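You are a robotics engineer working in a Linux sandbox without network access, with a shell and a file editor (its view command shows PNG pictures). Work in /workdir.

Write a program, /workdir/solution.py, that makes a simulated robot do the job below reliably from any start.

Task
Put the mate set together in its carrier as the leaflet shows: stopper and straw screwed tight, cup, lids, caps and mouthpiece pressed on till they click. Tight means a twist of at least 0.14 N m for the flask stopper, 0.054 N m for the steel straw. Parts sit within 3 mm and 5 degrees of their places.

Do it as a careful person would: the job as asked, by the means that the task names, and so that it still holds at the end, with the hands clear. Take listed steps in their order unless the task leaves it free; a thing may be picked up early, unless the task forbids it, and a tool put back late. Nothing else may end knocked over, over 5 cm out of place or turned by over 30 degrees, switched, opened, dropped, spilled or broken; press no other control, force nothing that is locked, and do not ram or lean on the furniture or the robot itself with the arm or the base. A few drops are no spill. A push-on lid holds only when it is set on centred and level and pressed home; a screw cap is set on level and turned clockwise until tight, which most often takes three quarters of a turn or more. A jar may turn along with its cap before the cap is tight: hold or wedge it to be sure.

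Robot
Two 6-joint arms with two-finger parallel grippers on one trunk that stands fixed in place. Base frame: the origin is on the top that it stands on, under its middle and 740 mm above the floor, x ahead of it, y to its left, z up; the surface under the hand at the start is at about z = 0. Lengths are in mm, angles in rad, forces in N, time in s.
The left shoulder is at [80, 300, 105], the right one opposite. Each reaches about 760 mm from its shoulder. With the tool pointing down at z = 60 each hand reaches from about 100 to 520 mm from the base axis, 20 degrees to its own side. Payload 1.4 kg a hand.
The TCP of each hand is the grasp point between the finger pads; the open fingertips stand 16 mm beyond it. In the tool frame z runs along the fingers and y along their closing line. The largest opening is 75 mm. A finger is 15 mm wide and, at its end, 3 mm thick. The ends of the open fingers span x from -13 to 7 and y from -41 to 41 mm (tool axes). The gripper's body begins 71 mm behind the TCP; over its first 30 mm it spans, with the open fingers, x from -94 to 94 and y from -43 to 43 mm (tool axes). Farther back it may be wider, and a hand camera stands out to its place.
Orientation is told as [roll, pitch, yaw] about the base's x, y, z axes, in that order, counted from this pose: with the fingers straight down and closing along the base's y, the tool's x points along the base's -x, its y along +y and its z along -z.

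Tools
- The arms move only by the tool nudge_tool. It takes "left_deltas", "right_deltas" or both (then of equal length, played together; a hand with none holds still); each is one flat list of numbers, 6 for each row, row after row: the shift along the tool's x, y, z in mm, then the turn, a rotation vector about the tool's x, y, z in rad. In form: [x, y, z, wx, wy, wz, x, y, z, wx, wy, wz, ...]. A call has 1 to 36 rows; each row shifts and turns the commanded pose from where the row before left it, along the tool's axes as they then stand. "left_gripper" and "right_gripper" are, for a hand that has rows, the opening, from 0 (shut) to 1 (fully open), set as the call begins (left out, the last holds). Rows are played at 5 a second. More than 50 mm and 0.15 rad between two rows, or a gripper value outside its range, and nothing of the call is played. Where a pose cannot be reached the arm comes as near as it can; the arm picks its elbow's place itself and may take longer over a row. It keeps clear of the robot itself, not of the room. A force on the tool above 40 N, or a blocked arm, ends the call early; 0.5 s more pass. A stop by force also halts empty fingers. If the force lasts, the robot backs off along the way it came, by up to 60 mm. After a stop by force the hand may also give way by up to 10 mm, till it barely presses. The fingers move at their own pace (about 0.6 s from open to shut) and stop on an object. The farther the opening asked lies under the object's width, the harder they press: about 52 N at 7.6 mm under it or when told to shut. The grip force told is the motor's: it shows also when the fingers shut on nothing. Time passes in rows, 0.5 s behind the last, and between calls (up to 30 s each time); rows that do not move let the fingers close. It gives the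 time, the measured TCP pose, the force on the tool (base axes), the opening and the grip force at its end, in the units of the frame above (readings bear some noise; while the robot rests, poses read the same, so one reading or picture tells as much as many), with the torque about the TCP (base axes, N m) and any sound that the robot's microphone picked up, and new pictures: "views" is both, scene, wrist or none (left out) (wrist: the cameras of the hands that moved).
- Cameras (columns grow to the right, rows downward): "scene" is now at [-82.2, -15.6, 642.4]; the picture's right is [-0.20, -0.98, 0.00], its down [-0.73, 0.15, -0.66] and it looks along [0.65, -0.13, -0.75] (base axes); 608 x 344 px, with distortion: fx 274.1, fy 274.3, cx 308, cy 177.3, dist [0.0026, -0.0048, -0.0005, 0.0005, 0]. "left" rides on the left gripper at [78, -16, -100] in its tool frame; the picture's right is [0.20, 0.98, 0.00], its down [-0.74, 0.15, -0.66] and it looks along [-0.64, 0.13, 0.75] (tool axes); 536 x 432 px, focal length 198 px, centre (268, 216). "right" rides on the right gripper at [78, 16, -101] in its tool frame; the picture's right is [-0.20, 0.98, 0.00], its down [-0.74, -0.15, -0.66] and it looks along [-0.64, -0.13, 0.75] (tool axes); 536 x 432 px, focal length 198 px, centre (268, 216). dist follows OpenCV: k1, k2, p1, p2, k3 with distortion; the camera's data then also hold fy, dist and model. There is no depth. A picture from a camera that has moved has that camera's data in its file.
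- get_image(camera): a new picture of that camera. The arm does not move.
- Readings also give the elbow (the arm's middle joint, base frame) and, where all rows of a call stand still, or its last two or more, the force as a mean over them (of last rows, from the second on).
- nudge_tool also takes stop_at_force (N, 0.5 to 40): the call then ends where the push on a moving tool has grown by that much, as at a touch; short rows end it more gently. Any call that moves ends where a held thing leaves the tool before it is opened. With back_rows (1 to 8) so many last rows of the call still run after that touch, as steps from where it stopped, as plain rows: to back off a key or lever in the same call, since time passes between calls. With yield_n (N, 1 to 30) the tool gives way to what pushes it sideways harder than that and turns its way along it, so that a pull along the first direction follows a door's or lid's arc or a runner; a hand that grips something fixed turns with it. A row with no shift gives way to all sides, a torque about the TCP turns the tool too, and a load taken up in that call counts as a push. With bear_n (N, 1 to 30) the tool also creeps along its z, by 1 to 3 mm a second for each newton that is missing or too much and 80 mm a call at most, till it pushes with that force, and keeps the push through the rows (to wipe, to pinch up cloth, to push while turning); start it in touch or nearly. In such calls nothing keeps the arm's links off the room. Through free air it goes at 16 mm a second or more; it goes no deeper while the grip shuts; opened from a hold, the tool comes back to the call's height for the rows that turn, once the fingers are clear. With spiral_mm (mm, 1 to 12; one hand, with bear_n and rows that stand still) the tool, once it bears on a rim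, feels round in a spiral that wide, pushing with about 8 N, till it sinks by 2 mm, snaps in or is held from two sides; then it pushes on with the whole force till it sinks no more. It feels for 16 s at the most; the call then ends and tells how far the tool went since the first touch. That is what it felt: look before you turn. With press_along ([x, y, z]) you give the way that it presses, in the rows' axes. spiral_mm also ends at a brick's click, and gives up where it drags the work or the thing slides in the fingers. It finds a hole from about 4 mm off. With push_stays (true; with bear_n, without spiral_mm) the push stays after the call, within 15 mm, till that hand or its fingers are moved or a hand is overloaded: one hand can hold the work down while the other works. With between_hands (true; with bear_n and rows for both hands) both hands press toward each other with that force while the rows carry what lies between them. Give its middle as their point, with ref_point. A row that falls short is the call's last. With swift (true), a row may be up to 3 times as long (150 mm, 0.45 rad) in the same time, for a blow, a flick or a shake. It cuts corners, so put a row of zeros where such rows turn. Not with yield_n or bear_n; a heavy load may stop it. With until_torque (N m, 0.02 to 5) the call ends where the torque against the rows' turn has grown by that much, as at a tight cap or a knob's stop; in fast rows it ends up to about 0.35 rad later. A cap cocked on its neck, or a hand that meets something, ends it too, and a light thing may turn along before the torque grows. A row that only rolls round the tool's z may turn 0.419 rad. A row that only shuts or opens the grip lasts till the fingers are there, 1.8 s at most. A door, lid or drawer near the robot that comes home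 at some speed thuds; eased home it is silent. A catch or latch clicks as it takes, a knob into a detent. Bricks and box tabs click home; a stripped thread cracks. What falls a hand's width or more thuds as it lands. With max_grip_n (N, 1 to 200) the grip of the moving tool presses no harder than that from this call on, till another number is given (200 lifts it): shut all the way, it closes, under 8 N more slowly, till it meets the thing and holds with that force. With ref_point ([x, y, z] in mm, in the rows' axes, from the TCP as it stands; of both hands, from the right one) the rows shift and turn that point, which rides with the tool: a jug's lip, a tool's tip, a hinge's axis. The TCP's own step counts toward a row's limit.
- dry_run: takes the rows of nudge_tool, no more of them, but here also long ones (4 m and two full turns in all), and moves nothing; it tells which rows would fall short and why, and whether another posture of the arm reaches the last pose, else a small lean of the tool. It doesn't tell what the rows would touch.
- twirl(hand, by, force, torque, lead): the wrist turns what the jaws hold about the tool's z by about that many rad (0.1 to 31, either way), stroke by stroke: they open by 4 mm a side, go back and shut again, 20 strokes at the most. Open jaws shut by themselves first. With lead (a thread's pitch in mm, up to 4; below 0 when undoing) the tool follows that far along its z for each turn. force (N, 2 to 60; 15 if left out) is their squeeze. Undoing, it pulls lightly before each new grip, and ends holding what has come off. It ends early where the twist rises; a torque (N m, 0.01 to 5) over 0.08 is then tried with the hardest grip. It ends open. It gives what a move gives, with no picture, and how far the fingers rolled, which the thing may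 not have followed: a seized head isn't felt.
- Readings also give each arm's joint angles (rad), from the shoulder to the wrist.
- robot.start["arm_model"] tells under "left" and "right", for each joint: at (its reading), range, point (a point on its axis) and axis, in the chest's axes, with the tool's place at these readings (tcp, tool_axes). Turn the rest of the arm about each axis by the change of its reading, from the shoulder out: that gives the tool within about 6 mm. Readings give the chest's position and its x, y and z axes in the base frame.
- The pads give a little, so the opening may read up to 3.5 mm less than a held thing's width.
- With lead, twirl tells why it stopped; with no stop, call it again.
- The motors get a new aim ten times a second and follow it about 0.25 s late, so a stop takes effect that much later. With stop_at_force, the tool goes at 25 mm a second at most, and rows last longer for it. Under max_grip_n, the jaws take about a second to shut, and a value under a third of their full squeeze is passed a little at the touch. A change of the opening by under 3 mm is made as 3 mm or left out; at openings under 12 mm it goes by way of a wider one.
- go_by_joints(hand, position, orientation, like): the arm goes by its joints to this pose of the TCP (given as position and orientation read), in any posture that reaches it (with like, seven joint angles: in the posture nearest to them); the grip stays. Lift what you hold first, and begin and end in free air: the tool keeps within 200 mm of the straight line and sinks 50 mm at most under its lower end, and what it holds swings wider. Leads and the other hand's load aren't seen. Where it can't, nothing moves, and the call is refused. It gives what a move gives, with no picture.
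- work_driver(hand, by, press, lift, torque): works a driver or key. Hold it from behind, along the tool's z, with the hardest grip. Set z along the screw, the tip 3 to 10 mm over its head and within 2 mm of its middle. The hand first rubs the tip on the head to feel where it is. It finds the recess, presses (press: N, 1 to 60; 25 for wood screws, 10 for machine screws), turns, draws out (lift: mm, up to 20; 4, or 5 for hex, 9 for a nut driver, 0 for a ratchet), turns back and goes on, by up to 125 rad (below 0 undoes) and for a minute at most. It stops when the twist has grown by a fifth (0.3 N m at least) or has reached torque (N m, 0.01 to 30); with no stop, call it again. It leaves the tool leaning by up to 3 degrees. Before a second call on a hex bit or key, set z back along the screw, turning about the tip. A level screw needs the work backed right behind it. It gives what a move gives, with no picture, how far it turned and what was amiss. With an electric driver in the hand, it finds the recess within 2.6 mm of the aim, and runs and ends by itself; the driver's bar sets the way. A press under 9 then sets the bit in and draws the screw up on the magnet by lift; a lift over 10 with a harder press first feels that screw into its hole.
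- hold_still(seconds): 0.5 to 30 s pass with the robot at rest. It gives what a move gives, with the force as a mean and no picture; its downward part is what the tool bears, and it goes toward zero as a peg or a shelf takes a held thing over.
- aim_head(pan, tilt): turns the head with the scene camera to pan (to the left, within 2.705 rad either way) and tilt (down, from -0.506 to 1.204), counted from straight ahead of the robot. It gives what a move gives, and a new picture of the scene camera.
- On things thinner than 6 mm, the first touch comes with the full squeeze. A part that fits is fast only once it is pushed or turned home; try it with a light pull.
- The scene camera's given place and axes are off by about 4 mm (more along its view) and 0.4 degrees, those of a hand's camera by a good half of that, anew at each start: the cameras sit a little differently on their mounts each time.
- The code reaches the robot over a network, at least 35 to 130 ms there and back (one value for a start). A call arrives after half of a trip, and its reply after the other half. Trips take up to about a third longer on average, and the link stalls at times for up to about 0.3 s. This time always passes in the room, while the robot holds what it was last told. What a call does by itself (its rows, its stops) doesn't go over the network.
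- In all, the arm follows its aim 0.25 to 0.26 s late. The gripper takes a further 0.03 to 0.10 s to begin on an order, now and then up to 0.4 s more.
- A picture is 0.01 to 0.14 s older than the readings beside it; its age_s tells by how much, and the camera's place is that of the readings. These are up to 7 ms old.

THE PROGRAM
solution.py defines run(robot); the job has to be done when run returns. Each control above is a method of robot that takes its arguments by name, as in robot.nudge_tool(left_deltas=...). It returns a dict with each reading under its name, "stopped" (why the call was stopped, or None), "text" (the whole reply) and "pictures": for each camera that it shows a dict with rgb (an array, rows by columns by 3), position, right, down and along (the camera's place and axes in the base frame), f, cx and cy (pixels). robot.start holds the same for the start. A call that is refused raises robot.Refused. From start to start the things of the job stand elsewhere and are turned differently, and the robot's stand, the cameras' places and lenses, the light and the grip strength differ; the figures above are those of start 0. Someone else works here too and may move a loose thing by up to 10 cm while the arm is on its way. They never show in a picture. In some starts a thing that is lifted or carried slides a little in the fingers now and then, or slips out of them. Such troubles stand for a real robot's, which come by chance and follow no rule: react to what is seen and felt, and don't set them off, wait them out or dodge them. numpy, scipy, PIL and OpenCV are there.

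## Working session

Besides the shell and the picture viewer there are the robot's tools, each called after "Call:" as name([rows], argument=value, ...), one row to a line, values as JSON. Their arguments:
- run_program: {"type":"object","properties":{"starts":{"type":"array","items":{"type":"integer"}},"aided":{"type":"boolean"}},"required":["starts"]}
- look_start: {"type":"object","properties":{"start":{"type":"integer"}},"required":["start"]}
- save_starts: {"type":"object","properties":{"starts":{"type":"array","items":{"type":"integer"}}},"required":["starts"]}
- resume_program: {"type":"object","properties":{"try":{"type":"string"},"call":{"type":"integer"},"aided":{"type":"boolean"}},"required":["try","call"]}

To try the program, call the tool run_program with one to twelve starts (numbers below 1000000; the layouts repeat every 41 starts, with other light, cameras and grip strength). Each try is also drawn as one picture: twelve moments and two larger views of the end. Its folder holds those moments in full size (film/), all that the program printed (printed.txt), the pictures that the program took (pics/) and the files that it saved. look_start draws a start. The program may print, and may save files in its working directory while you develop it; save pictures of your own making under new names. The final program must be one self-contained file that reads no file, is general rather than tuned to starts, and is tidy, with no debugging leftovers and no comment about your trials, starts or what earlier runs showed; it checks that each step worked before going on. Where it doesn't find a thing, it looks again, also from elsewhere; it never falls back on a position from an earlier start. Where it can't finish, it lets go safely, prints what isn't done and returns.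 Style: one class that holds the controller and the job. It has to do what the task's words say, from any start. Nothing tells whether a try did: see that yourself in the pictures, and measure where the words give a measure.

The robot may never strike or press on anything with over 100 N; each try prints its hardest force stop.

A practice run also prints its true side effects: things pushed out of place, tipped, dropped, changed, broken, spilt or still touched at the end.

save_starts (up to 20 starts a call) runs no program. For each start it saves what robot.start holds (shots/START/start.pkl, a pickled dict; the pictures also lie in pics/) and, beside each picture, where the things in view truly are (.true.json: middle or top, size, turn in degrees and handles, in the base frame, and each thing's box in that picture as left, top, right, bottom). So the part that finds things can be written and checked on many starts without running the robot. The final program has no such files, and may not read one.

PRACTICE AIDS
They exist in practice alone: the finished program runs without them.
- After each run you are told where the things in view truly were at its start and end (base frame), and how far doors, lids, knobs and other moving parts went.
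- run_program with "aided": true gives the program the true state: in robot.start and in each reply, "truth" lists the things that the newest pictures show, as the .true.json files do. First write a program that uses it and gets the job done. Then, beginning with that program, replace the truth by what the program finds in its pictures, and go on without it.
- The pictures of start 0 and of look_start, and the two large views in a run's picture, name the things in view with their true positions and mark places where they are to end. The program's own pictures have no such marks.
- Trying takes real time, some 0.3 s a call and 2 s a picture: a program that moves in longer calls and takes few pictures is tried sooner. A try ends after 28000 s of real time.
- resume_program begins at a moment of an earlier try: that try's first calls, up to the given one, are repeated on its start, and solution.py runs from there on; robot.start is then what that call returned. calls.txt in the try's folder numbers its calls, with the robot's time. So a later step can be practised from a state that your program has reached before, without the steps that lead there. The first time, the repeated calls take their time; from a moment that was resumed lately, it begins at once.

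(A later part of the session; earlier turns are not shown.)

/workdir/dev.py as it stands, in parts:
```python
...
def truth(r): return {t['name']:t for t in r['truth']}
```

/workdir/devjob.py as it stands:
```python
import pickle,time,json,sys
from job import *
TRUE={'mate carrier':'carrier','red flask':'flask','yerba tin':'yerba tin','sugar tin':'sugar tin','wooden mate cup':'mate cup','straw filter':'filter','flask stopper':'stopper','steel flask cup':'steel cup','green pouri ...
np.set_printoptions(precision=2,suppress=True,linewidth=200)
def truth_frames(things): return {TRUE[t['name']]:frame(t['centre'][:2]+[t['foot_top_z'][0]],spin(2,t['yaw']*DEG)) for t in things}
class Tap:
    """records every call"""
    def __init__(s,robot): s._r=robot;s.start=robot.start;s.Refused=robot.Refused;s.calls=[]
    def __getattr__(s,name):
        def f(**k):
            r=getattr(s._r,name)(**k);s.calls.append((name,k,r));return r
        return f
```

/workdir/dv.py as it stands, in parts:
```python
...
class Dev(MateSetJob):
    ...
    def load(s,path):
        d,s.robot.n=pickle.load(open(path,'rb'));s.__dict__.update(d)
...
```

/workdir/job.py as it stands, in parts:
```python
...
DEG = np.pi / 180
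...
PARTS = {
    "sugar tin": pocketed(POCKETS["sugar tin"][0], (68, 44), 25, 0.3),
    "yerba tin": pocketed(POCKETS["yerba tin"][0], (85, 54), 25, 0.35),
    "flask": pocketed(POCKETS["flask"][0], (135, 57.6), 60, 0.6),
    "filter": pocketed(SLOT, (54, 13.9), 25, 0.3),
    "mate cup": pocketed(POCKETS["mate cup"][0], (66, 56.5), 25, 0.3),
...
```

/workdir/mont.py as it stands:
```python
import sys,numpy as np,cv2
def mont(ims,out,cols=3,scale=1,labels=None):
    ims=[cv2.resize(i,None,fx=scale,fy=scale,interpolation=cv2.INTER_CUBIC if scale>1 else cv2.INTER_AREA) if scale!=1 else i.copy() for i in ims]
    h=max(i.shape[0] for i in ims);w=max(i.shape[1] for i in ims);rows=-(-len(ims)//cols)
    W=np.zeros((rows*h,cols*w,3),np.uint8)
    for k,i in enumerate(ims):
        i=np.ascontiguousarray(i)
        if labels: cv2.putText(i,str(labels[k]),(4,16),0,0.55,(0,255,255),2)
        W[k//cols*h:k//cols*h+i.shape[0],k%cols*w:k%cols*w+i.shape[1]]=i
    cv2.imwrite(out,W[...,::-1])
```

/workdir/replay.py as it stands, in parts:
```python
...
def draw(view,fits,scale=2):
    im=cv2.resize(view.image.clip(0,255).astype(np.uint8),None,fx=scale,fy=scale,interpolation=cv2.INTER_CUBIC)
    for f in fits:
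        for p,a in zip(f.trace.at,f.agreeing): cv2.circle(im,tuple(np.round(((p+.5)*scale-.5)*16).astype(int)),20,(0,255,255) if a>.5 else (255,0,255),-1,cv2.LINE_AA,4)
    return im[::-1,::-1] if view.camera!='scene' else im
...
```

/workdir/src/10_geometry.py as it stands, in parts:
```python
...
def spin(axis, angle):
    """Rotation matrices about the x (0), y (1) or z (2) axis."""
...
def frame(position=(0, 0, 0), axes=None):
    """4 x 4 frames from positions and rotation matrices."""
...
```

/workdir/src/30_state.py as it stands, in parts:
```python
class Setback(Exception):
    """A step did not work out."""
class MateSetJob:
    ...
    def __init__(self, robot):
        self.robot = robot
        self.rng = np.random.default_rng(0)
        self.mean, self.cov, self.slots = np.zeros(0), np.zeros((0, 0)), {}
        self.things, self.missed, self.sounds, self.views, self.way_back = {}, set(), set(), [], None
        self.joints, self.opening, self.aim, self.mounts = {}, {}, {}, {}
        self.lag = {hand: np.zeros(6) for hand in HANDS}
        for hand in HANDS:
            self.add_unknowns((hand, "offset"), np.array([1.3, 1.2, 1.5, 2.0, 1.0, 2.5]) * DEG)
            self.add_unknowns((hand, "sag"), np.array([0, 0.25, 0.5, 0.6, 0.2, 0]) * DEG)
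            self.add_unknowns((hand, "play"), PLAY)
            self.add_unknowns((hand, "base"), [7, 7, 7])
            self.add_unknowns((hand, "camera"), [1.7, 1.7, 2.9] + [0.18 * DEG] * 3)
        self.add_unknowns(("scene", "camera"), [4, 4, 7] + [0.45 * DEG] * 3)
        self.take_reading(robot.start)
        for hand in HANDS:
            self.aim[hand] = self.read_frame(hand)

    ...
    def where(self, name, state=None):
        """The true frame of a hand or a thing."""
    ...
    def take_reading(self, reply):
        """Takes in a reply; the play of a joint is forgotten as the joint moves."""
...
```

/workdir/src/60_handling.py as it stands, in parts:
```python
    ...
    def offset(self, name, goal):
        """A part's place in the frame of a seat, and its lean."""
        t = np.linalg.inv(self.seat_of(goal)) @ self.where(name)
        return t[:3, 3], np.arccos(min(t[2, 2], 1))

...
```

```bash
cd /workdir && cat src/60_handling.py src/80_job.py; cat dv.py; cat build.py
```

```text
    # ------------------------------------------------------------------------------------------------------ handling

    def look(self, *hands):
        """Updates the estimate from the hands' cameras; gives, for each thing, the best support that it found."""
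        self.views, support = self.snap(*hands), {}
        for view in self.views:
            for name, fit in self.observe(view).items():
                support[name] = max(support.get(name, 0), fit.support)
        return support

    def grasp_frame(self, name, pose):
        """The tool frame, at the yaw and tilt of the pose, that grips a part."""
        return tool_frame(np.r_[to_world(self.where(name), [0, 0, PARTS[name].grip[0]]), pose[3:]])

    def reach(self, hand, name, pose):
        """Brings the open fingers down round a part."""
        self.park(OTHER[hand])
        self.travel(hand, pose + [0, 0, self.lift_of(name), 0, 0], self.spread_for(name))
        clear = frame((SHAPES[name].height - PARTS[name].grip[0] + 21) * UP)
        for _ in range(2):
            if self.look(hand).get(name, 0) < SEEN:
                self.missed.add(name)
                raise Setback(f"the {name} is not where it was")
            if self.recheck(self.views):
                raise Setback("a thing was moved")
            self.settle(hand, clear @ self.grasp_frame(name, pose), within=1.0, tries=2)
        if not self.move(hand, self.grasp_frame(name, pose), stride=8):
            raise Setback(f"the {hand} hand was stopped at the {name}")

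    def grips(self, hand, name):
        return -6 < self.opening[hand] - PARTS[name].grip[1] < 2.5

    def pick(self, name, leg):
        """Grips a part and lifts it."""
        hand = leg.hand
        self.reach(hand, name, leg.pick)
        self.look(hand)
        self.set_fingers(hand, 0, max_grip_n=PARTS[name].squeeze)
        if not self.grips(hand, name):
            self.missed.add(name)
            raise Setback(f"the fingers missed the {name}")
        parent, t = self.things[name].parent, self.where(name)
        back = SimpleNamespace(base=parent, seat=np.linalg.inv(self.where(parent)) @ t, depth=22.0 * (name == "straw"), rest=0.0)
        self.way_back = SimpleNamespace(hand=hand, place=leg.pick, goal=back)
        t[:3, 3] -= self.where(hand)[:3, 1] * to_local(self.where(hand), to_world(t, [0, 0, PARTS[name].grip[0]]))[1]
        self.put(name, t, [1, 1, 1.5, 0.025, 0.025, 0.05 * (name == "filter")], hand)
        self.move(hand, frame(self.lift_of(name) * UP) @ self.where(hand), stride=12)
        self.check_load(name, [hand])

    def check_load(self, name, cameras):
        """Makes sure that the first of these hands still has a part, and sees how the part lies in the fingers."""
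        for slack in (1, 3, 6):
            if not self.grips(cameras[0], name):
                raise Setback(f"the {name} slipped out of the fingers")
            self.loosen(name, slack * np.array([0.8, 0.8, 1.5, 0.03, 0.03, 0.03 * (name == "filter")]))
            if self.look(*cameras).get(name, 0) > 0.45:
                break

    def seat_of(self, goal, height=0.0):
        return self.where(goal.base) @ goal.seat @ frame(height * UP)

    def offset(self, name, goal):
        """A part's place in the frame of a seat, and its lean."""
        t = np.linalg.inv(self.seat_of(goal)) @ self.where(name)
        return t[:3, 3], np.arccos(min(t[2, 2], 1))

    def carrying_frame(self, name, leg, height):
        """The tool frame, at about the leg's yaw, that holds the part at this height over the leg's goal."""
        t, grip = self.seat_of(leg.goal, height), np.linalg.inv(self.where(name)) @ self.where(leg.hand)
        turn = wrapped(leg.place[3] - pose_of(t @ grip)[3])
        return t @ standing(0, 0, np.pi * round(turn / np.pi) if name == "filter" else turn) @ grip

    def watch(self, name, leg):
        """Brings the free hand's camera to see the mouth of a seat from the side; tells whether it can."""
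        hand, target = OTHER[leg.hand], self.seat_of(leg.goal, leg.goal.depth)[:3, 3]
        prisms = (self.obstacles() + self.arm_prisms(leg.hand, margin=30)
                  + self.arm_prisms(leg.hand, self.carrying_frame(name, leg, 0), WIDEST, 30))
        poses, lenses = self.viewpoints(hand, target, prisms, 130, 330, 0.2, 0.8)
        across = unit((self.where(leg.hand) @ MOUNTS[leg.hand])[:3, 3] - target)
        merits = -np.linalg.norm(lenses - target, axis=1) / 120 - np.abs(unit(lenses - target) @ across) ** 2
        solids = self.robot_solids(hand)
        marks = np.r_[target + (SHAPES[name].radius + 2) * CIRCLE, target + [[0, 0, 15], [0, 0, 30]]]
        best = np.argsort(-merits)[:25]
        shown = [1 - self.hidden(solids, lenses[k], marks, [name]).mean() for k in best]
        for k in best[np.argsort(-merits[best] - 3 * np.array(shown))][:3]:
            if self.route(hand, pose_of(self.where(hand)), poses[k], WIDEST, self.obstacles(hand), None, 100) is not None:
                self.travel(hand, poses[k], WIDEST)
                return True
        return False

    def line_up(self, name, leg, cameras):
        """Brings the held part to just above its goal, centred and level."""
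        hand, depth = leg.hand, leg.goal.depth
        self.check_load(name, cameras)
        for gap in (6, 4, 4, 4):
            foot = to_local(self.where(hand), self.where(name)[:3, 3])
            self.settle(hand, self.carrying_frame(name, leg, depth + gap), foot, 0.45 if depth else 2)
            self.loosen(name, [0.3, 0.3, 0.3, 0.006, 0.006, 0])
            self.look(*cameras)
            place, lean = self.offset(name, leg.goal)
            if np.linalg.norm(place[:2]) < (0.6 if depth else 3) and lean < 1.2 * DEG:
                break

    def deliver(self, name, leg):
        """Carries the held part to its goal and lowers it till it rests there; gives the cameras that see it."""
        hand, goal, cameras = leg.hand, leg.goal, [leg.hand]
        self.travel(hand, pose_of(self.carrying_frame(name, leg, goal.depth + 14)))
        for attempt in range(4):
            if goal.depth and self.watch(name, leg):
                cameras = [hand, OTHER[hand]]
            if goal.base in PARTS:
                self.loosen(goal.base, [0.5, 0.5, 0.3, 0.008, 0.008, 0])
            self.line_up(name, leg, cameras)
            above = goal.depth
            while above > goal.rest or not goal.depth:
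                below = max(above - 9, goal.rest)
                self.move(hand, self.carrying_frame(name, leg, below), push=1.5, stride=4)
                if not self.grips(hand, name):
                    raise Setback(f"the {name} slipped out of the fingers")
                if self.offset(name, goal)[0][2] > below + max((above - below) / 2, 2):
                    break
                above = below
                if above <= goal.rest:
                    return cameras
            self.move(hand, self.carrying_frame(name, leg, goal.depth + 12), stride=8)
        raise Setback(f"the {name} does not go into its place")

    def let_go(self, hand, name, base):
        """Opens the fingers round a part, which from then on moves with the base, and draws the hand up."""
        self.lag[hand] = np.zeros(6)
        t = self.where(hand)
        self.move(hand, t)
        self.put(name, self.where(name), [0.8, 0.8, 1.5, 0.02, 0.02, 0.05 * (name == "filter")], base)
        self.set_fingers(hand, self.spread_for(name))
        self.move(hand, frame(self.lift_of(name) * UP) @ t, stride=15)

    def set_down(self, name, leg):
        """Stands the held part at a goal where it stays loose."""
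        cameras = self.deliver(name, leg)
        self.move(leg.hand, self.carrying_frame(name, leg, 0), push=3)
        self.let_go(leg.hand, name, leg.goal.base)
        self.look(*cameras)

    def press(self, name, leg):
        """Presses the held part home, harder and harder till it clicks."""
        hand = leg.hand
        self.sounds.clear()
        for attempt in range(3):
            cameras = self.deliver(name, leg)
            t = self.carrying_frame(name, leg, 0)
            for push in np.linspace(4, FIRMEST, 8):
                if "snap" not in self.sounds and not self.move(hand, t, push=push, stride=6):
                    break
            self.move(hand, t, stride=8)
            if "snap" in self.sounds:
                self.let_go(hand, name, leg.goal.base)
                self.look(*cameras)
                return
            self.move(hand, self.carrying_frame(name, leg, leg.goal.depth + 14), stride=8)
        raise Setback(f"the {name} does not click")

    def stroke(self, hand, axis, start, turn, push, **options):
        """Turns the tool clockwise from the frame start about the z axis of a frame, pushing down; gives its last frame."""
        share = np.linspace(0, 1, int(abs(turn) / 0.11) + 3)[1:]
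        aims = axis @ frame(np.zeros((len(share), 3)), spin(2, -turn * share)) @ np.linalg.inv(axis) @ start
        if not self.command(hand, self.command_for(hand, aims, push), **options):
            raise Setback(f"the {hand} hand was stopped in a turn")
        return aims[-1]

    def start_thread(self, name, leg):
        """Sets the held part into its thread and turns it as far as the hand can."""
        hand = leg.hand
        cameras = self.deliver(name, leg)
        axis, start = self.seat_of(leg.goal), self.carrying_frame(name, leg, leg.goal.rest)
        turns = np.arange(1, 13) * 0.1
        arc = axis @ frame(np.zeros((len(turns), 3)), spin(2, -turns)) @ np.linalg.inv(axis) @ start
        prisms = self.obstacles(hand, without=[leg.goal.base])
        free = np.minimum(*(self.room(hand, frame(z * UP) @ arc, self.spread_for(name), prisms) for z in (0, self.lift_of(name)))) > 3
        turn = 0.1 * np.cumprod(free).sum()
        if turn:
            self.move(hand, self.stroke(hand, axis, start, turn, 3))
        self.let_go(hand, name, leg.goal.base)
        self.look(*cameras)

    def hold(self, hand, name, pose):
        """Grips a thing from the side, at the height, yaw and tilt of the pose."""
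        self.travel(hand, pose_of(tool_frame(pose) @ frame(-55 * UP)), WIDEST)
        self.look(hand)
        t = self.where(name)
        t = tool_frame(np.r_[to_world(t, [0, 0, pose[2] - t[2, 3]]), pose[3:]])
        self.settle(hand, t @ frame(-50 * UP), within=1.0, tries=2)
        self.move(hand, t, stride=10)
        self.set_fingers(hand, 0, max_grip_n=45)
        return t

    def screw(self, name):
        """Turns a part that stands in its thread till it is tight, the flask held by the other hand where that can reach."""
        part, prisms = PARTS[name], self.obstacles(without=[name, PARTS[name].base])
        sweeps = [self.sweep(hand, name, prisms) for hand in HANDS]
        sweeps += [sweep for hand in HANDS if part.base == "flask" for sweep in self.held_sweeps(hand, name)]
        sweep = max(sweeps, key=lambda sweep: sweep.merit)
        if not sweep.turn:
            raise Setback(f"no room to turn the {name}")
        hand = sweep.hand
        self.reach(hand, name, sweep.start)
        holding = None if sweep.hold is None else self.hold(OTHER[hand], part.base, sweep.hold)
        try:
            self.tighten(name, sweep, wedged=part.base == "flask" and holding is None)
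        finally:
            if holding is not None:
                self.set_fingers(OTHER[hand], WIDEST)
                self.move(OTHER[hand], holding @ frame(-55 * UP), stride=12)
        self.move(hand, frame(self.lift_of(name) * UP) @ self.where(hand), stride=15)
        self.loosen(part.base, [0.5, 0.5, 0.3, 0.008, 0.008, 0])
        self.look(hand)

    def tighten(self, name, sweep, wedged):
        """Turns a part stroke by stroke till the twist has twice been well over what it must be.

        A wedged base is pressed onto its floor, so that it does not turn along before the part is tight.
        """
        part, hand, twists = PARTS[name], sweep.hand, []
        axis = self.seat_of(part)
        end = self.stroke(hand, axis, self.grasp_frame(name, sweep.start), sweep.turn, 0, rest=4, opening=part.grip[1] + 10)
        idle = self.reading[hand + "_wrist_torque"][2]
        for count in range(int(35 / sweep.turn)):
            self.stroke(hand, axis, end, -sweep.turn, 0)
            if count % 3 == 2:
                self.loosen(name, [0, 0, 1, 0, 0, 0])
                self.look(hand)
            axis, left = self.seat_of(part), self.offset(name, part)[0][2]
            start = tool_frame(np.r_[to_world(axis, [0, 0, left + part.grip[0]]), sweep.start[3:]])
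            self.move(hand, start, opening=0, max_grip_n=part.squeeze, rest=5)
            if not self.grips(hand, name):
                raise Setback(f"the fingers missed the {name}")
            end = self.stroke(hand, axis, start, sweep.turn, 3 + wedged * (21 if left < 2 else 5), rest=4)
            twists.append((self.reading[hand + "_wrist_torque"][2] - idle) * (left < 2))
            self.move(hand, end, stride=10)
            self.set_fingers(hand, part.grip[1] + 10)
            self.things[name].local[2, 3] -= np.clip(left, 0, part.pitch * sweep.turn / (2 * np.pi))
            if len(twists) > 1 and min(twists[-2:]) > 1.4 * part.twist:
                return
        if np.mean(twists[-4:]) < part.twist:
            raise Setback(f"the {name} does not get tight")

    # ------------------------------------------------------------------------------------------------------- the job

    def assemble(self, name):
        """Brings a part to its seat, makes it fast and checks that it sits there."""
        part = PARTS[name]
        for _ in range(4):
            if name in self.things and self.things[name].parent == part.base and name not in self.missed:
                break
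            self.find(name)
            leg = self.plan(name)
            self.pick(name, leg)
            {"loose": self.set_down, "push": self.press, "screw": self.start_thread}[part.fit if leg.goal is part else "loose"](name, leg)
        if part.fit == "screw":
            self.screw(name)
        place, lean = self.offset(name, part)
        if name in self.missed or np.linalg.norm(place) > 2.8 or lean > 4 * DEG:
            raise Setback(f"the {name} does not sit in its place")

    def recover(self):
        """Empties the hands safely and takes them up."""
        for hand in HANDS:
            name = self.held(hand)
            if name and self.grips(hand, name):
                self.set_down(name, self.way_back)
            elif name:
                self.put(name, standing(*self.where(name)[:2, 3]), [8, 8, 0.05, 0, 0, 0])
                self.missed.add(name)
            if self.opening[hand] < WIDEST - 5 and self.reading[hand + "_gripper_force"] > 3:
                self.set_fingers(hand, min(self.opening[hand] + 16, WIDEST))
            self.rise(hand, min(self.where(hand)[2, 3] + 50, 250))

    def run(self):
        """Does the steps in their order; a part that fails is tried again after the others of its step."""
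        left, reason = list(PARTS), None
        self.survey()
        for step in STEPS:
            for name in [name for _ in range(2) for name in step for _ in range(3)]:
                if name in left:
                    try:
                        self.assemble(name)
                        left.remove(name)
                    except Setback as setback:
                        reason = setback
                        self.recover()
            if set(step) & set(left):
                break
        for hand in HANDS:
            self.park(hand)
        print(f"Not done: {', '.join(left)} ({reason})." if left else "The mate set is put together.")


def run(robot):
    MateSetJob(robot).run()
"""dev harness: logging, checkpoints, truth comparison"""
import os
from devjob import *
from replay import draw
class Tap:
    def __init__(s,robot): s._r=robot;s.start=robot.start;s.Refused=robot.Refused;s.n=0;s.truth={};s.note(robot.start)
    def note(s,r):
        for t in r.get('truth',[]):
            if t['name'] in TRUE: s.truth[TRUE[t['name']]]=t
    def __getattr__(s,name):
        def f(**k):
            r=getattr(s._r,name)(**k);s.n+=1;s.note(r);s.last=r
            with open('replies.txt','a') as f: print(s.n,name,{a:(b if not a.endswith('deltas') else len(b)//6) for a,b in k.items()},'|',' ; '.join('%s %s'%(a,b) for a,b in r.items() if a not in('text','pictures','truth') and not a.startswith(('chest','head','left joints','right joints'))),file=f)
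            return r
        return f
KEEP=('lag','mean','cov','slots','things','aim','mounts','joints','opening')
class Dev(MateSetJob):
    shots=0;quiet=False
    def __init__(s,robot):
        super().__init__(Tap(robot));s.t0=time.time()
    def save(s,tag):
        pickle.dump(({k:getattr(s,k) for k in KEEP},s.robot.n),open(f'ck_{tag}.pkl','wb'));print('CK',tag,'call',s.robot.n,'%.0fs'%(time.time()-s.t0))
    def load(s,path):
        d,s.robot.n=pickle.load(open(path,'rb'));s.__dict__.update(d)
    def observe(s,view,names=None):
        F=super().observe(view,names);s.shots+=1;s.F=F
        im=np.ascontiguousarray(draw(view,[f for f in F.values()],1));cv2.imwrite('o%03d_%s.jpg'%(s.robot.n,view.camera),im[...,::-1],[1,92])
        with open('fits.txt','a') as f: print(s.robot.n,view.camera,' '.join('%s:%d/%.2f/%.1f'%(n,f.count,f.support,f.surprise)+'!'*int(not f.good) for n,f in F.items()),file=f)
        return F
    def settle(s,h,t,point=(0,0,0),within=0.6,tries=4):
        n=s.robot.n;m=super().settle(h,t,point,within,tries)
        if not s.quiet: print('  settle',s.robot.n-n,'calls miss %.2f'%m,'lag',(s.lag[h]*1e3).round(0))
        return m
    def yaws(s,*names): return ' '.join('%s yaw %.0f z %.0f tilt %s xy %s'%(n,t['yaw'],t['foot_top_z'][0],t['tilt'],t['centre'][:2]) for n in names for t in [s.robot.truth[n]])
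    def tell(s,name,tag=''):
        p,l=s.offset(name);T=s.robot.truth;b=PARTS[name].base;o=''
        if name in T and b in T:
            tb=frame(T[b]['centre'][:2]+[T[b]['foot_top_z'][0]],spin(2,T[b]['yaw']*DEG))@PARTS[name].seat
            o='true %s z%.0f tilt %s'%((np.array(T[name]['centre'][:2])-tb[:2,3]).round(0),T[name]['foot_top_z'][0],T[name]['tilt'])
        print(s.robot.n,name,tag,'off',p.round(1),'lean %.1f'%(l/DEG),o)
    def force(s,h): r=s.reading;return 'F%s T%s op %.1f g %.0f %s %s'%(np.array(r[h+'_ft_force']).round(0),np.array(r[h+'_wrist_torque']),r[h+'_opening'],r[h+'_gripper_force'],r['stopped'] or '',{k:v for k,v in r.items() if not k.startswith(('left_','right_','chest','head','left joints','right joints')) and k not in('t','text','pictures','stopped','truth')} or '')
import glob
s=''.join(open(f).read() for f in sorted(glob.glob('/workdir/src/*.py')))
open('/workdir/job.py','w').write(s)
```

```bash
cd /workdir && cat devjob.py; echo ----; cat vs.py; echo ----; cat t6.py; echo ----; cat lay.py; echo ---; cat solution.py; echo ---; ls runs; ls runs/022_start0 | head -30; python -c "
import json
print(json.dumps(json.load(open('shots/0/pics/000_scene.true.json')))[:3000])"
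```

```text
import pickle,time,json,sys
from job import *
TRUE={'mate carrier':'carrier','red flask':'flask','yerba tin':'yerba tin','sugar tin':'sugar tin','wooden mate cup':'mate cup','straw filter':'filter','flask stopper':'stopper','steel flask cup':'steel cup','green pouring lid':'green lid','green spout cap':'green cap','yellow pouring lid':'yellow lid','yellow spout cap':'yellow cap','steel straw':'straw','blue mouthpiece':'mouthpiece','straw holder':'holder','leaflet':'leaflet'}
np.set_printoptions(precision=2,suppress=True,linewidth=200)
def truth_frames(things): return {TRUE[t['name']]:frame(t['centre'][:2]+[t['foot_top_z'][0]],spin(2,t['yaw']*DEG)) for t in things}
class Tap:
    """records every call"""
    def __init__(s,robot): s._r=robot;s.start=robot.start;s.Refused=robot.Refused;s.calls=[]
    def __getattr__(s,name):
        def f(**k):
            r=getattr(s._r,name)(**k);s.calls.append((name,k,r));return r
        return f
----
import sys,glob,cv2
from mont import mont
d=glob.glob('runs/%s*'%sys.argv[1])[0];a,b=int(sys.argv[2]),int(sys.argv[3]);cols=int(sys.argv[4]) if len(sys.argv)>4 else 3;sc=float(sys.argv[5]) if len(sys.argv)>5 else 1
F=[f for f in sorted(glob.glob(d+'/o*.jpg')) if a<=int(f.split('/o')[-1].split('_')[0])<=b]
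mont([cv2.imread(f)[...,::-1] for f in F],'v/a.png',cols,sc,[f.split('/o')[-1][:-4] for f in F])
for l in open(d+'/fits.txt'):
    if a<=int(l.split()[0])<=b: print(l.strip()[:330])
----
from lay import *
for s in map(int,sys.argv[1:]):
    if s==24: continue
    class Rb: start=pickle.load(open(f'shots/{s}/start.pkl','rb'));Refused=Exception
    J=MateSetJob(Rb);T=all_truth(s);o=[];t0=time.time()
    for n,t in T.items(): J.put(n,t if n not in STORED else T['holder']@STORED[n],[1]*6)
    for n,p in PARTS.items():
        w=''
        if n in T:
          for k in range(3):
            try: leg=J.plan(n)
            except Setback: w+='FAIL';break
            w+='%s%.0f/%.0f'%(leg.hand[0].upper(),leg.pick[4]*10,leg.merit)
            if leg.seated: break
            w+='>';J.put(n,leg.end,[1]*6)
        J.put(n,J.where(p.base)@p.seat,[1]*6,p.base);o.append(n[:1]+n.split()[-1][:2]+':'+w)
    print(s,' '.join(o),'%.0fs'%(time.time()-t0),flush=True)
----
from devjob import *
def all_truth(s):
    T={}
    for c in ('scene','left','right'): T.update(truth_frames(json.load(open(f'/workdir/shots/{s}/pics/000_{c}.true.json'))['things']))
    return T
if __name__=='__main__':
  for s in range(41):
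    T=all_truth(s);c=T['carrier'];o=[]
    for x in(-124.8,146.5):
        p=to_world(c,[x,0,0]);o.append('(%4.0f %4.0f) L%3.0f R%3.0f'%(*p[:2],*[np.linalg.norm((p-arm_base(h))[:2]) for h in HANDS]))
    p=T['holder'][:3,3] if 'holder' in T else np.zeros(3)
    print(s,'flask',o[0],'slot',o[1],'holder (%4.0f %4.0f) L%3.0f R%3.0f'%(*p[:2],*[np.linalg.norm((p-arm_base(h))[:2]) for h in HANDS]),16-len(T))
  print('min..max tilt for r,z');R=np.arange(100,800,50);print('    ',' '.join('%9d'%r for r in R))
  for z in(20,60,100,140,170,200,230,260,300):
    o=[]
    for r in R:
        tl=np.arange(-.6,1.6,.02);P=np.tile([60+r,299.9,z,0,0.],(len(tl),1));P[:,4]=tl;q=joint_angles('left',tool_frame(P));ok=(np.minimum(q-JOINT_LOW,JOINT_HIGH-q).min(1)>.06)
        o.append('%4.1f,%4.1f'%(tl[ok][0],tl[ok][-1]) if ok.any() else '    -    ')
    print('%4d'%z,' '.join(o))
---
import sys
sys.path.insert(0,'/workdir')
from dv import *
def run(robot):
    J=Dev(robot);J.load('/workdir/runs/013_start0/ck_strawup.pkl');J.take_reading(robot.start);J.quiet=True
    name='straw';leg=pickle.load(open('/workdir/runs/013_start0/leg.pkl','rb'))[0];h=leg.hand
    J.move(h,frame(8*UP)@J.where(h));leg.place[3]=0.9
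    J.move(h,J.carrying_frame(h,name,J.seat_of(name,18),0.9),stride=10)
    J.line_up(name,leg,['right','left']);J.tell(name)
    for z in (10,8,6,3,0):
        J.lower(name,leg,-z);J.tell(name,J.force(h))
    J.look('right','left');J.tell(name);J.save('strawon')
    J.put(name,J.where(name),[.3,.3,1,.01,.01,0],'filter')
    def at(yaw): return tool_frame([*to_world(J.seat_of(name),[0,0,J.offset(name)[0][2]+82]),yaw,leg.place[4]])
    def rep(): print(J.robot.n,'%.2f z %.1f'%(pose_of(J.where(h))[3],J.where(h)[2,3]),J.force(h),J.yaws('straw','filter').replace('tilt','t'))
    y0=0.9;n=0
    for s in range(16):
        axis=J.seat_of(name);f0=J.robot.truth['straw']['yaw']
        t=J.stroke(h,axis,at(y0),1.6,3);rep()
        J.move(h,at(y0-1.6));J.set_fingers(h,24);J.stroke(h,axis,at(y0-1.6),-1.6,0)
        if s%2==0: J.loosen(name,[0,0,1,0,0,0]);J.loosen('filter',[.3,.3,0,.02,.02,0.02]);J.look('left','right');J.tell(name);print(J.yaws('straw','filter'))
        if abs(wrapped(J.robot.truth['straw']['yaw']-f0,360))<30: n+=1
        if n==1: J.save('down')
        if n==3: break
        J.set_fingers(h,0,max_grip_n=25 if n==0 else 60)
---
004_start0
005_start0
006_start0
006_start25
007_start23
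008_start0
009_start1
009_start11
009_start13
009_start14
009_start19
009_start22
009_start29
009_start37
009_start4
009_start7
010_start0
011_start0
012_start0
013_start0
014_start0
014_start41
015_start0
016_start0
017_start0
018_start0
019_start0
020_start0
021_start0
022_start0
calls.txt
ck_down.pkl
ck_strawon.pkl
film
film.png
fits.txt
o310_left.jpg
o310_right.jpg
o314_left.jpg
o314_right.jpg
o316_left.jpg
o316_right.jpg
o322_left.jpg
o322_right.jpg
o327_left.jpg
o327_right.jpg
o338_left.jpg
o338_right.jpg
o349_left.jpg
o349_right.jpg
o360_left.jpg
o360_right.jpg
o371_left.jpg
o371_right.jpg
o382_left.jpg
o382_right.jpg
o393_left.jpg
o393_right.jpg
o404_left.jpg
o404_right.jpg
{"time_s": 0.0, "things": [{"name": "mate carrier", "centre": [239.0, -145.0, 37.0], "size": [364.0, 96.0, 74.0], "yaw": -82.0, "tilt": 0, "foot_top_z": [0.0, 74.0], "box": [253, 200, 408, 287]}, {"name": "red flask", "centre": [608.0, 150.0, 93.0], "size": [58.0, 58.0, 185.0], "yaw": -174.0, "tilt": 0, "foot_top_z": [0.0, 185.0], "box": [191, 110, 225, 168]}, {"name": "yerba tin", "centre": [319.0, 141.0, 50.0], "size": [54.0, 54.0, 100.0], "yaw": -108.0, "tilt": 0, "foot_top_z": [0.0, 100.0], "box": [195, 208, 227, 247]}, {"name": "sugar tin", "centre": [524.0, -549.0, 39.0], "size": [44.0, 44.0, 78.0], "yaw": 8.0, "tilt": 0, "foot_top_z": [0.0, 78.0]}, {"name": "wooden mate cup", "centre": [383.0, -258.0, 44.0], "size": [58.0, 58.0, 88.0], "yaw": -99.0, "tilt": 0, "foot_top_z": [0.0, 88.0], "box": [347, 169, 369, 202]}, {"name": "straw filter", "centre": [364.0, -11.0, 26.0], "size": [14.0, 23.0, 52.0], "yaw": 33.0, "tilt": 0, "foot_top_z": [0.0, 52.0], "box": [268, 201, 276, 217]}, {"name": "flask stopper", "centre": [505.0, 247.0, 16.0], "size": [38.0, 38.0, 31.0], "yaw": -27.0, "tilt": 0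, "foot_top_z": [0.0, 31.0], "box": [172, 179, 187, 194]}, {"name": "steel flask cup", "centre": [377.0, 55.0, 27.0], "size": [58.0, 58.0, 53.0], "yaw": 104.0, "tilt": 0, "foot_top_z": [0.0, 53.0], "box": [235, 196, 259, 224]}, {"name": "green pouring lid", "centre": [543.0, 339.0, 21.0], "size": [54.0, 54.0, 41.0], "yaw": -67.0, "tilt": 0, "foot_top_z": [0.0, 41.0], "box": [140, 174, 152, 191]}, {"name": "green spout cap", "centre": [451.0, 42.0, 9.0], "size": [27.0, 26.0, 17.0], "yaw": -159.0, "tilt": 0, "foot_top_z": [0.0, 17.0], "box": [246, 187, 256, 197]}, {"name": "yellow pouring lid", "centre": [421.0, -75.0, 21.0], "size": [44.0, 44.0, 41.0], "yaw": 120.0, "tilt": 0, "foot_top_z": [0.0, 41.0], "box": [284, 185, 300, 201]}, {"name": "yellow spout cap", "centre": [463.0, -324.0, 9.0], "size": [22.0, 21.0, 17.0], "yaw": -69.0, "tilt": 0, "foot_top_z": [0.0, 17.0], "box": [364, 167, 371, 176]}, {"name": "steel straw", "centre": [353.0, -457.0, 72.0], "size": [15.0, 15.0, 128.0], "yaw": -112.0, "tilt": 0, "foot_top_z": [8.0, 136.0]}, {"name": "blue mouthpiece", "centre": [334.0, -503.0, 42.0], "size": [14.0, 14.0, 24.0], "yaw": -112.0, "tilt": 0, "foot_top_z": [30.0, 54.0]}, {"name": "straw holder", "centre": [353.0, -457.0, 20.0], "size": [60.0, 150.0, 39.0], "yaw": -22.0, "tilt": 0, "foot_top_z": [0.0, 39.0], "box": [396, 176, 420, 201]}, {"name": "leaflet", "centre": [652.0, -155.0, 133.0], "size": [420.0, 193.0, 265.0], "yaw": -92.0, "tilt": 0, "foot_top_z": [0.0, 265.0], "box": [228, 56, 370, 167]}]}
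```

View /workdir/start0/pics/000_scene.png

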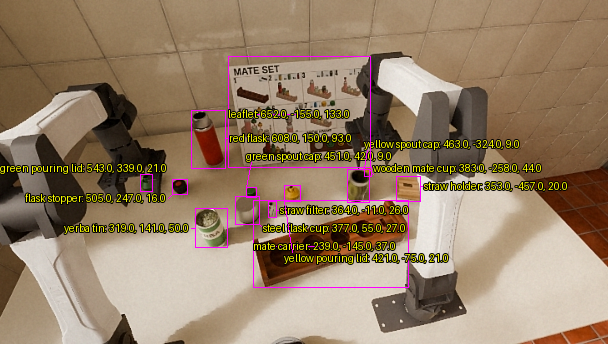

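```bash
cd /workdir && cat > dv.py <<'EOF'
"""dev harness: logging, checkpoints, truth comparison"""
import os,traceback,builtins
from devjob import *
from replay import draw
def log(*a):
    with open('log.txt','a') as f: print(*a,file=f)
class Tap:
    def __init__(s,robot): s._r=robot;s.start=robot.start;s.Refused=robot.Refused;s.n=0;s.truth={};s.note(robot.start);s.wait=0
    def note(s,r):
        for t in r.get('truth',[]):
            if t['name'] in TRUE: s.truth[TRUE[t['name']]]=t
    def __getattr__(s,name):
        def f(**k):
            t0=time.time();r=getattr(s._r,name)(**k);s.wait+=time.time()-t0;s.n+=1;s.note(r);s.last=r
            with open('replies.txt','a') as f: print(s.n,name,{a:(b if not a.endswith('deltas') else len(b)//6) for a,b in k.items()},'|',' ; '.join('%s %s'%(a,b) for a,b in r.items() if a not in('text','pictures','truth') and not a.startswith(('chest','head','left joints','right joints'))),file=f)
            x={a:b for a,b in r.items() if not a.startswith(('left_','right_','chest','head','left joints','right joints')) and a not in('t','text','pictures','truth') and b}
            if x: log('   ',s.n,'!!',x)
            return r
        return f
SKIP=('robot','views','reading','t0','F','rng')
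class Dev(MateSetJob):
    shots=0;quiet=False
    def __init__(s,robot):
        super().__init__(Tap(robot));s.t0=time.time()
    def save(s,tag):
        pickle.dump(({k:v for k,v in s.__dict__.items() if k not in SKIP},s.robot.n,s.robot.truth),open('ck_%d.pkl'%s.robot.n,'wb'));log('CK',tag,'call',s.robot.n,'%.0fs wait %.0f cpu %.0f t %.0f'%(time.time()-s.t0,s.robot.wait,time.process_time(),s.reading['t']))
    def load(s,path):
        d,s.robot.n,T=pickle.load(open(path,'rb'));s.__dict__.update(d);s.robot.truth={**T,**s.robot.truth};s.take_reading(s.robot.start)
    def observe(s,view,names=None):
        F=super().observe(view,names);s.shots+=1;s.F=F
        im=np.ascontiguousarray(draw(view,[f for f in F.values()],1));cv2.imwrite('o%04d_%s.jpg'%(s.robot.n,view.camera),im[...,::-1],[1,90])
        with open('fits.txt','a') as f: print(s.robot.n,view.camera,' '.join('%s:%d/%.2f/%.1f'%(n,f.count,f.support,f.surprise)+'!'*int(not f.good) for n,f in F.items()),file=f)
        return F
    def settle(s,h,t,point=(0,0,0),within=0.6,tries=4):
        n=s.robot.n;m=super().settle(h,t,point,within,tries)
        log('   ',s.robot.n,'settle',s.robot.n-n,'calls miss %.2f'%m,'lag',(s.lag[h]*1e3).round(0))
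        return m
    def yaws(s,*names): return ' '.join('%s yaw %.0f z %.0f tilt %s xy %s'%(n,t['yaw'],t['foot_top_z'][0],t['tilt'],t['centre'][:2]) for n in names if n in s.robot.truth for t in [s.robot.truth[n]])
    def true_off(s,name):
        T=s.robot.truth;b=PARTS[name].base
        if name in T and b in T:
            tb=frame(T[b]['centre'][:2]+[T[b]['foot_top_z'][0]],spin(2,T[b]['yaw']*DEG))@PARTS[name].seat
            return 'true %s dz %.1f tilt %s'%((np.array(T[name]['centre'][:2])-tb[:2,3]).round(0),T[name]['foot_top_z'][0]-tb[2,3],T[name]['tilt'])
        return ''
    def tell(s,name,tag=''):
        p,l=s.offset(name,PARTS[name])
        log('   ',s.robot.n,name,tag,'off',p.round(1),'lean %.1f'%(l/DEG),s.true_off(name))
    def force(s,h): r=s.reading;return 'F%s T%s op %.1f g %.0f'%(np.array(r[h+'_ft_force']).round(0),np.array(r[h+'_wrist_torque']),r[h+'_opening'],r[h+'_gripper_force'])
    def errors(s):
        T=s.robot.truth
        return ' '.join('%s:%.0f'%(n,np.linalg.norm(s.where(n)[:2,3]-T[n]['centre'][:2])) if n in s.things else n+':NONE' for n in T if n not in s.things or np.linalg.norm(s.where(n)[:2,3]-T[n]['centre'][:2])>6)
    def survey(s):
        super().survey();log('survey',s.errors());s.save('survey')
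    def assemble(s,name):
        log(s.robot.n,'ASSEMBLE',name)
        try: super().assemble(name)
        except Setback as e:
            log(s.robot.n,'SETBACK',name,':',e,'|',s.errors(),'| missed',s.missed);raise
        s.tell(name,'DONE');s.save(name)
    def plan(s,name):
        t0=time.process_time();leg=super().plan(name);log('   ',s.robot.n,'plan',leg.hand,'merit %.1f'%leg.merit,leg.pick,leg.place,leg.goal.base,'%.1fs'%(time.process_time()-t0));return leg
    def pick(s,name,leg):
        super().pick(name,leg);log('   ',s.robot.n,'picked',s.force(leg.hand),s.yaws(name))
    def line_up(s,name,leg,cameras):
        super().line_up(name,leg,cameras);s.tell(name,'lined up %d cams'%len(cameras))
    def deliver(s,name,leg):
        r=super().deliver(name,leg);s.tell(name,'delivered '+s.force(leg.hand));return r
    def stand(s,name,t):
        if name in s.things: log('   ',s.robot.n,'relocated',name,'by %.0f'%np.linalg.norm((s.where(name)-t)[:2,3]),s.yaws(name),t[:2,3])
        super().stand(name,t)
    def stroke(s,hand,axis,start,turn,push,**o):
        r=super().stroke(hand,axis,start,turn,push,**o)
        if turn>0: log('   ',s.robot.n,'stroke %.1f push %.0f'%(turn,push),s.force(hand),'z %.1f'%s.where(hand)[2,3])
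        return r
    def let_go(s,hand,name,base):
        super().let_go(hand,name,base)
    def recover(s):
        super().recover();s.save('recover')
def go(robot,ck=None,f=None):
    J=Dev(robot)
    if ck: J.load(ck);J.survey=lambda:None
    try: (f or Dev.run)(J)
    except Exception: log(traceback.format_exc());print(traceback.format_exc()[-600:])
    log('END',J.errors());J.save('end')
EOF
python - <<'EOF'
import re
p='/workdir/src/60_handling.py';s=open(p).read()
s=s.replace("""            above = goal.depth
            while above > goal.rest or not goal.depth:
                below""","""            above = goal.depth + 4
            while True:
                below""")
open(p,'w').write(s)
p='/workdir/src/30_state.py';s=open(p).read()
s=s.replace("""        self.joints, self.opening, self.aim, self.mounts = {}, {}, {}, {}
""","""        self.left = list(PARTS)
        self.joints, self.opening, self.aim, self.mounts = {}, {}, {}, {}
""")
open(p,'w').write(s)
p='/workdir/src/80_job.py';s=open(p).read()
s=s.replace("left, reason = list(PARTS), None","left, reason = self.left, None").replace("""                        self.assemble(name)
                        left.remove(name)
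""","""                        self.assemble(name)
""").replace("""            raise Setback(f"the {name} does not sit in its place")
""","""            raise Setback(f"the {name} does not sit in its place")
        self.left.remove(name)
""")
open(p,'w').write(s)
EOF
python build.py && cat > solution.py <<'EOF'
import sys,os
os.environ['OMP_NUM_THREADS']='1'
sys.path.insert(0,'/workdir')
from dv import *
def run(robot): go(robot)
EOF
python -c "import dv"
```

```text
(no output)
```

Call:
run_program(starts=[0,1,2,3], aided=true)

```text
start 0: the program ran to its end; ended at 501 s after 212 calls; force stops 0; side effects: ms filter is still touched; picture: runs/023_start0/film.png
truly, at the start (base frame, mm): mate carrier middle [239.0, -145.0, 37.0], turned -82.0 degrees; red flask middle [608.0, 150.0, 93.0], turned -174.0 degrees; yerba tin middle [319.0, 141.0, 50.0], turned -108.0 degrees; sugar tin middle [524.0, -549.0, 39.0], turned 8.0 degrees; wooden mate cup middle [383.0, -258.0, 44.0], turned -99.0 degrees; straw filter middle [364.0, -11.0, 26.0], turned 33.0 degrees; flask stopper middle [505.0, 247.0, 16.0], turned -27.0 degrees; steel flask cup middle [377.0, 55.0, 27.0], turned 104.0 degrees; green pouring lid middle [543.0, 339.0, 21.0], turned -67.0 degrees; green spout cap middle [451.0, 42.0, 9.0], turned -159.0 degrees; yellow pouring lid middle [421.0, -75.0, 21.0], turned 120.0 degrees; yellow spout cap middle [463.0, -324.0, 9.0], turned -69.0 degrees; steel straw middle [353.0, -457.0, 72.0], turned -112.0 degrees; blue mouthpiece middle [334.0, -503.0, 42.0], turned -112.0 degrees; straw holder middle [353.0, -457.0, 20.0], turned -22.0 degrees; leaflet middle [652.0, -155.0, 133.0], turned -92.0 degrees
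truly, at the end (base frame, mm): mate carrier middle [239.0, -145.0, 37.0], turned -82.0 degrees; red flask middle [222.0, -21.0, 107.0], turned 138.0 degrees; yerba tin middle [233.0, -98.0, 64.0], turned -143.0 degrees; sugar tin middle [242.0, -169.0, 53.0], turned 72.0 degrees; wooden mate cup middle [383.0, -258.0, 44.0], turned -99.0 degrees; straw filter middle [259.0, -290.0, 71.0], turned 56.0 degrees; flask stopper middle [505.0, 247.0, 16.0], turned -27.0 degrees; steel flask cup middle [377.0, 55.0, 27.0], turned 104.0 degrees; green spout cap middle [451.0, 42.0, 9.0], turned -159.0 degrees; yellow pouring lid middle [421.0, -75.0, 21.0], turned 120.0 degrees; yellow spout cap middle [463.0, -324.0, 9.0], turned -69.0 degrees; steel straw middle [353.0, -457.0, 72.0], turned -112.0 degrees; blue mouthpiece middle [334.0, -503.0, 42.0], turned -112.0 degrees; straw holder middle [353.0, -457.0, 20.0], turned -22.0 degrees; leaflet middle [652.0, -155.0, 133.0], turned -92.0 degrees
~~~~~~~^^^^^^^^^^^^^^^^^^^^^
  File "/workdir/job.py", line 1559, in set_down
    cameras = self.deliver(name, leg)
  File "/workdir/dv.py", line 67, in deliver
    r=super().deliver(name,leg);s.tell(name,'delivered '+s.force(leg.hand));return r
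  File "/workdir/job.py", line 1527, in deliver
    self.travel(hand, pose_of(self.carrying_frame(name, leg, goal.depth + 14)))
    ~~~~~~~~~~~^^^^^^^^^^^^^^^^^^^^^^^^^^^^^^^^^^^^^^^^^^^^^^^^^^^^^^^^^^^^^^^^
  File "/workdir/job.py", line 933, in travel
    raise Setback(f"no clear way for the {hand} hand")
job.Setback: no clear way for the right hand

start 1: the program ran to its end; ended at 495 s after 200 calls; force stops 0; side effects: none; picture: runs/023_start1/film.png
truly, at the start (base frame, mm): mate carrier middle [290.0, -52.0, 37.0], turned 178.0 degrees; red flask middle [443.0, 326.0, 93.0], turned -100.0 degrees; yerba tin middle [436.0, 413.0, 50.0], turned -22.0 degrees; sugar tin middle [413.0, -471.0, 39.0], turned 109.0 degrees; wooden mate cup middle [583.0, -323.0, 44.0], turned 77.0 degrees; straw filter middle [515.0, -51.0, 26.0], turned 78.0 degrees; flask stopper middle [363.0, 211.0, 16.0], turned 170.0 degrees; steel flask cup middle [531.0, 311.0, 27.0], turned 159.0 degrees; green pouring lid middle [232.0, 263.0, 21.0], turned -69.0 degrees; yellow pouring lid middle [278.0, -162.0, 21.0], turned -72.0 degrees; yellow spout cap middle [523.0, -211.0, 9.0], turned 69.0 degrees; steel straw middle [455.0, -323.0, 72.0], turned -88.0 degrees; blue mouthpiece middle [456.0, -373.0, 42.0], turned -88.0 degrees; straw holder middle [455.0, -323.0, 20.0], turned 2.0 degrees; leaflet middle [667.0, -40.0, 133.0], turned -89.0 degrees
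truly, at the end (base frame, mm): mate carrier middle [290.0, -52.0, 37.0], turned 178.0 degrees; red flask middle [414.0, -56.0, 107.0], turned -149.0 degrees; yerba tin middle [337.0, -54.0, 64.0], turned -25.0 degrees; sugar tin middle [265.0, -52.0, 53.0], turned -175.0 degrees; wooden mate cup middle [567.0, -394.0, 44.0], turned 85.0 degrees; straw filter middle [145.0, -47.0, 40.0], turned 178.0 degrees; flask stopper middle [363.0, 211.0, 16.0], turned 170.0 degrees; steel flask cup middle [531.0, 311.0, 27.0], turned 159.0 degrees; green pouring lid middle [232.0, 263.0, 21.0], turned -69.0 degrees; green spout cap middle [618.0, 409.0, 9.0], turned -150.0 degrees; yellow pouring lid middle [278.0, -162.0, 21.0], turned -72.0 degrees; yellow spout cap middle [523.0, -211.0, 9.0], turned 69.0 degrees; steel straw middle [455.0, -323.0, 72.0], turned -88.0 degrees; blue mouthpiece middle [456.0, -373.0, 42.0], turned -88.0 degrees; straw holder middle [455.0, -323.0, 20.0], turned 2.0 degrees; leaflet middle [667.0, -40.0, 133.0], turned -89.0 degrees
it(view, name)
                       ~~~~~~~~^^^^^^^^^^^^
  File "/workdir/job.py", line 1055, in fit
    start, step = seen_at, rough_step(view, trace, spread, self.rng)
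                           ~~~~~~~~~~^^^^^^^^^^^^^^^^^^^^^^^^^^^^^^^
  File "/workdir/job.py", line 636, in rough_step
    tries = np.r_[best, np.repeat(best, 20, 0) + rng.normal(size=(240, 6)) * np.minimum(0.7 * blur / reach, 0.6)]
                        ~~~~~~~~~~~~~~~~~~~~~~~^~~~~~~~~~~~~~~~~~~~~~~~~~~~~~~~~~~~~~~~~~~~~~~~~~~~~~~~~~~~~~~~~
ValueError: operands could not be broadcast together with shapes (220,6) (240,6)

start 2: the program ran to its end; ended at 2627 s after 1197 calls; force stops 0; side effects: none; picture: runs/023_start2/film.png
truly, at the start (base frame, mm): mate carrier middle [359.0, 87.0, 37.0], turned 101.0 degrees; red flask middle [374.0, 616.0, 93.0], turned -114.0 degrees; yerba tin middle [186.0, 478.0, 50.0], turned 75.0 degrees; sugar tin middle [386.0, -353.0, 39.0], turned 52.0 degrees; wooden mate cup middle [554.0, -199.0, 44.0], turned -176.0 degrees; straw filter middle [523.0, 55.0, 26.0], turned -117.0 degrees; flask stopper middle [216.0, 382.0, 16.0], turned -63.0 degrees; steel flask cup middle [519.0, 513.0, 27.0], turned 150.0 degrees; green pouring lid middle [374.0, 417.0, 21.0], turned 155.0 degrees; green spout cap middle [509.0, 163.0, 9.0], turned 48.0 degrees; yellow pouring lid middle [290.0, -212.0, 21.0], turned 120.0 degrees; yellow spout cap middle [604.0, -263.0, 9.0], turned 150.0 degrees; steel straw middle [403.0, -193.0, 72.0], turned -83.0 degrees; blue mouthpiece middle [409.0, -243.0, 42.0], turned -83.0 degrees; straw holder middle [403.0, -193.0, 20.0], turned 7.0 degrees; leaflet middle [670.0, 147.0, 133.0], turned -91.0 degrees
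truly, at the end (base frame, mm): mate carrier middle [359.0, 88.0, 37.0], turned 101.0 degrees; red flask middle [384.0, -34.0, 107.0], turned 156.0 degrees; yerba tin middle [368.0, 43.0, 64.0], turned -21.0 degrees; sugar tin middle [354.0, 111.0, 53.0], turned 115.0 degrees; wooden mate cup middle [341.0, 178.0, 58.0], turned -140.0 degrees; straw filter middle [330.0, 230.0, 40.0], turned -80.0 degrees; flask stopper middle [384.0, -34.0, 201.0], turned -159.0 degrees; steel flask cup middle [577.0, 519.0, 27.0], turned 155.0 degrees; green pouring lid middle [368.0, 43.0, 128.0], turned 62.0 degrees; green spout cap middle [509.0, 163.0, 9.0], turned 48.0 degrees; yellow pouring lid middle [354.0, 111.0, 106.0], turned 165.0 degrees; yellow spout cap middle [604.0, -263.0, 9.0], turned 150.0 degrees; steel straw middle [330.0, 230.0, 122.0], turned -77.0 degrees; blue mouthpiece middle [409.0, -243.0, 42.0], turned -83.0 degrees
Not done: steel cup, mouthpiece, yellow cap, green cap (the steel cup does not go into its place).

start 3: the program ran to its end; ended at 1622 s after 687 calls; force stops 0; side effects: ms cup is still touched; picture: runs/023_start3/film.png
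truly, at the start (base frame, mm): mate carrier middle [198.0, 5.0, 37.0], turned -101.0 degrees; red flask middle [377.0, 179.0, 93.0], turned -144.0 degrees; yerba tin middle [476.0, 186.0, 50.0], turned 151.0 degrees; sugar tin middle [607.0, -330.0, 39.0], turned -83.0 degrees; wooden mate cup middle [354.0, -86.0, 44.0], turned -97.0 degrees; straw filter middle [461.0, -186.0, 26.0], turned -174.0 degrees; flask stopper middle [469.0, -135.0, 16.0], turned -109.0 degrees; steel flask cup middle [373.0, 413.0, 27.0], turned 161.0 degrees; green pouring lid middle [547.0, 366.0, 21.0], turned 98.0 degrees; green spout cap middle [371.0, 97.0, 9.0], turned 152.0 degrees; yellow pouring lid middle [551.0, -508.0, 21.0], turned -58.0 degrees; yellow spout cap middle [421.0, -437.0, 9.0], turned 142.0 degrees; steel straw middle [361.0, -218.0, 72.0], turned -67.0 degrees; blue mouthpiece middle [380.0, -264.0, 42.0], turned -67.0 degrees; straw holder middle [361.0, -218.0, 20.0], turned 23.0 degrees; leaflet middle [663.0, 26.0, 133.0], turned -85.0 degrees
truly, at the end (base frame, mm): mate carrier middle [198.0, 5.0, 37.0], turned -101.0 degrees; red flask middle [222.0, 126.0, 107.0], turned -171.0 degrees; yerba tin middle [207.0, 51.0, 64.0], turned 49.0 degrees; sugar tin middle [194.0, -19.0, 53.0], turned -17.0 degrees; wooden mate cup middle [180.0, -87.0, 58.0], turned -74.0 degrees; straw filter middle [170.0, -139.0, 40.0], turned -102.0 degrees; flask stopper middle [222.0, 126.0, 201.0], turned -52.0 degrees; steel flask cup middle [369.0, 413.0, 29.0], turned 157.0 degrees; green pouring lid middle [207.0, 51.0, 128.0], turned 7.0 degrees; green spout cap middle [371.0, 97.0, 9.0], turned 152.0 degrees; yellow pouring lid middle [194.0, -19.0, 106.0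], turned 27.0 degrees; steel straw middle [170.0, -139.0, 122.0], turned -5.0 degrees; straw holder middle [360.0, -218.0, 20.0], turned 23.0 degrees
kdir/dv.py", line 78, in recover
    super().recover();s.save('recover')
    ~~~~~~~~~~~~~~~^^
  File "/workdir/job.py", line 1690, in recover
    self.set_down(name, self.way_back)
    ~~~~~~~~~~~~~^^^^^^^^^^^^^^^^^^^^^
  File "/workdir/job.py", line 1559, in set_down
    cameras = self.deliver(name, leg)
  File "/workdir/dv.py", line 67, in deliver
    r=super().deliver(name,leg);s.tell(name,'delivered '+s.force(leg.hand));return r
  File "/workdir/job.py", line 1546, in deliver
    raise Setback(f"the {name} does not go into its place")
job.Setback: the steel cup does not go into its place
```

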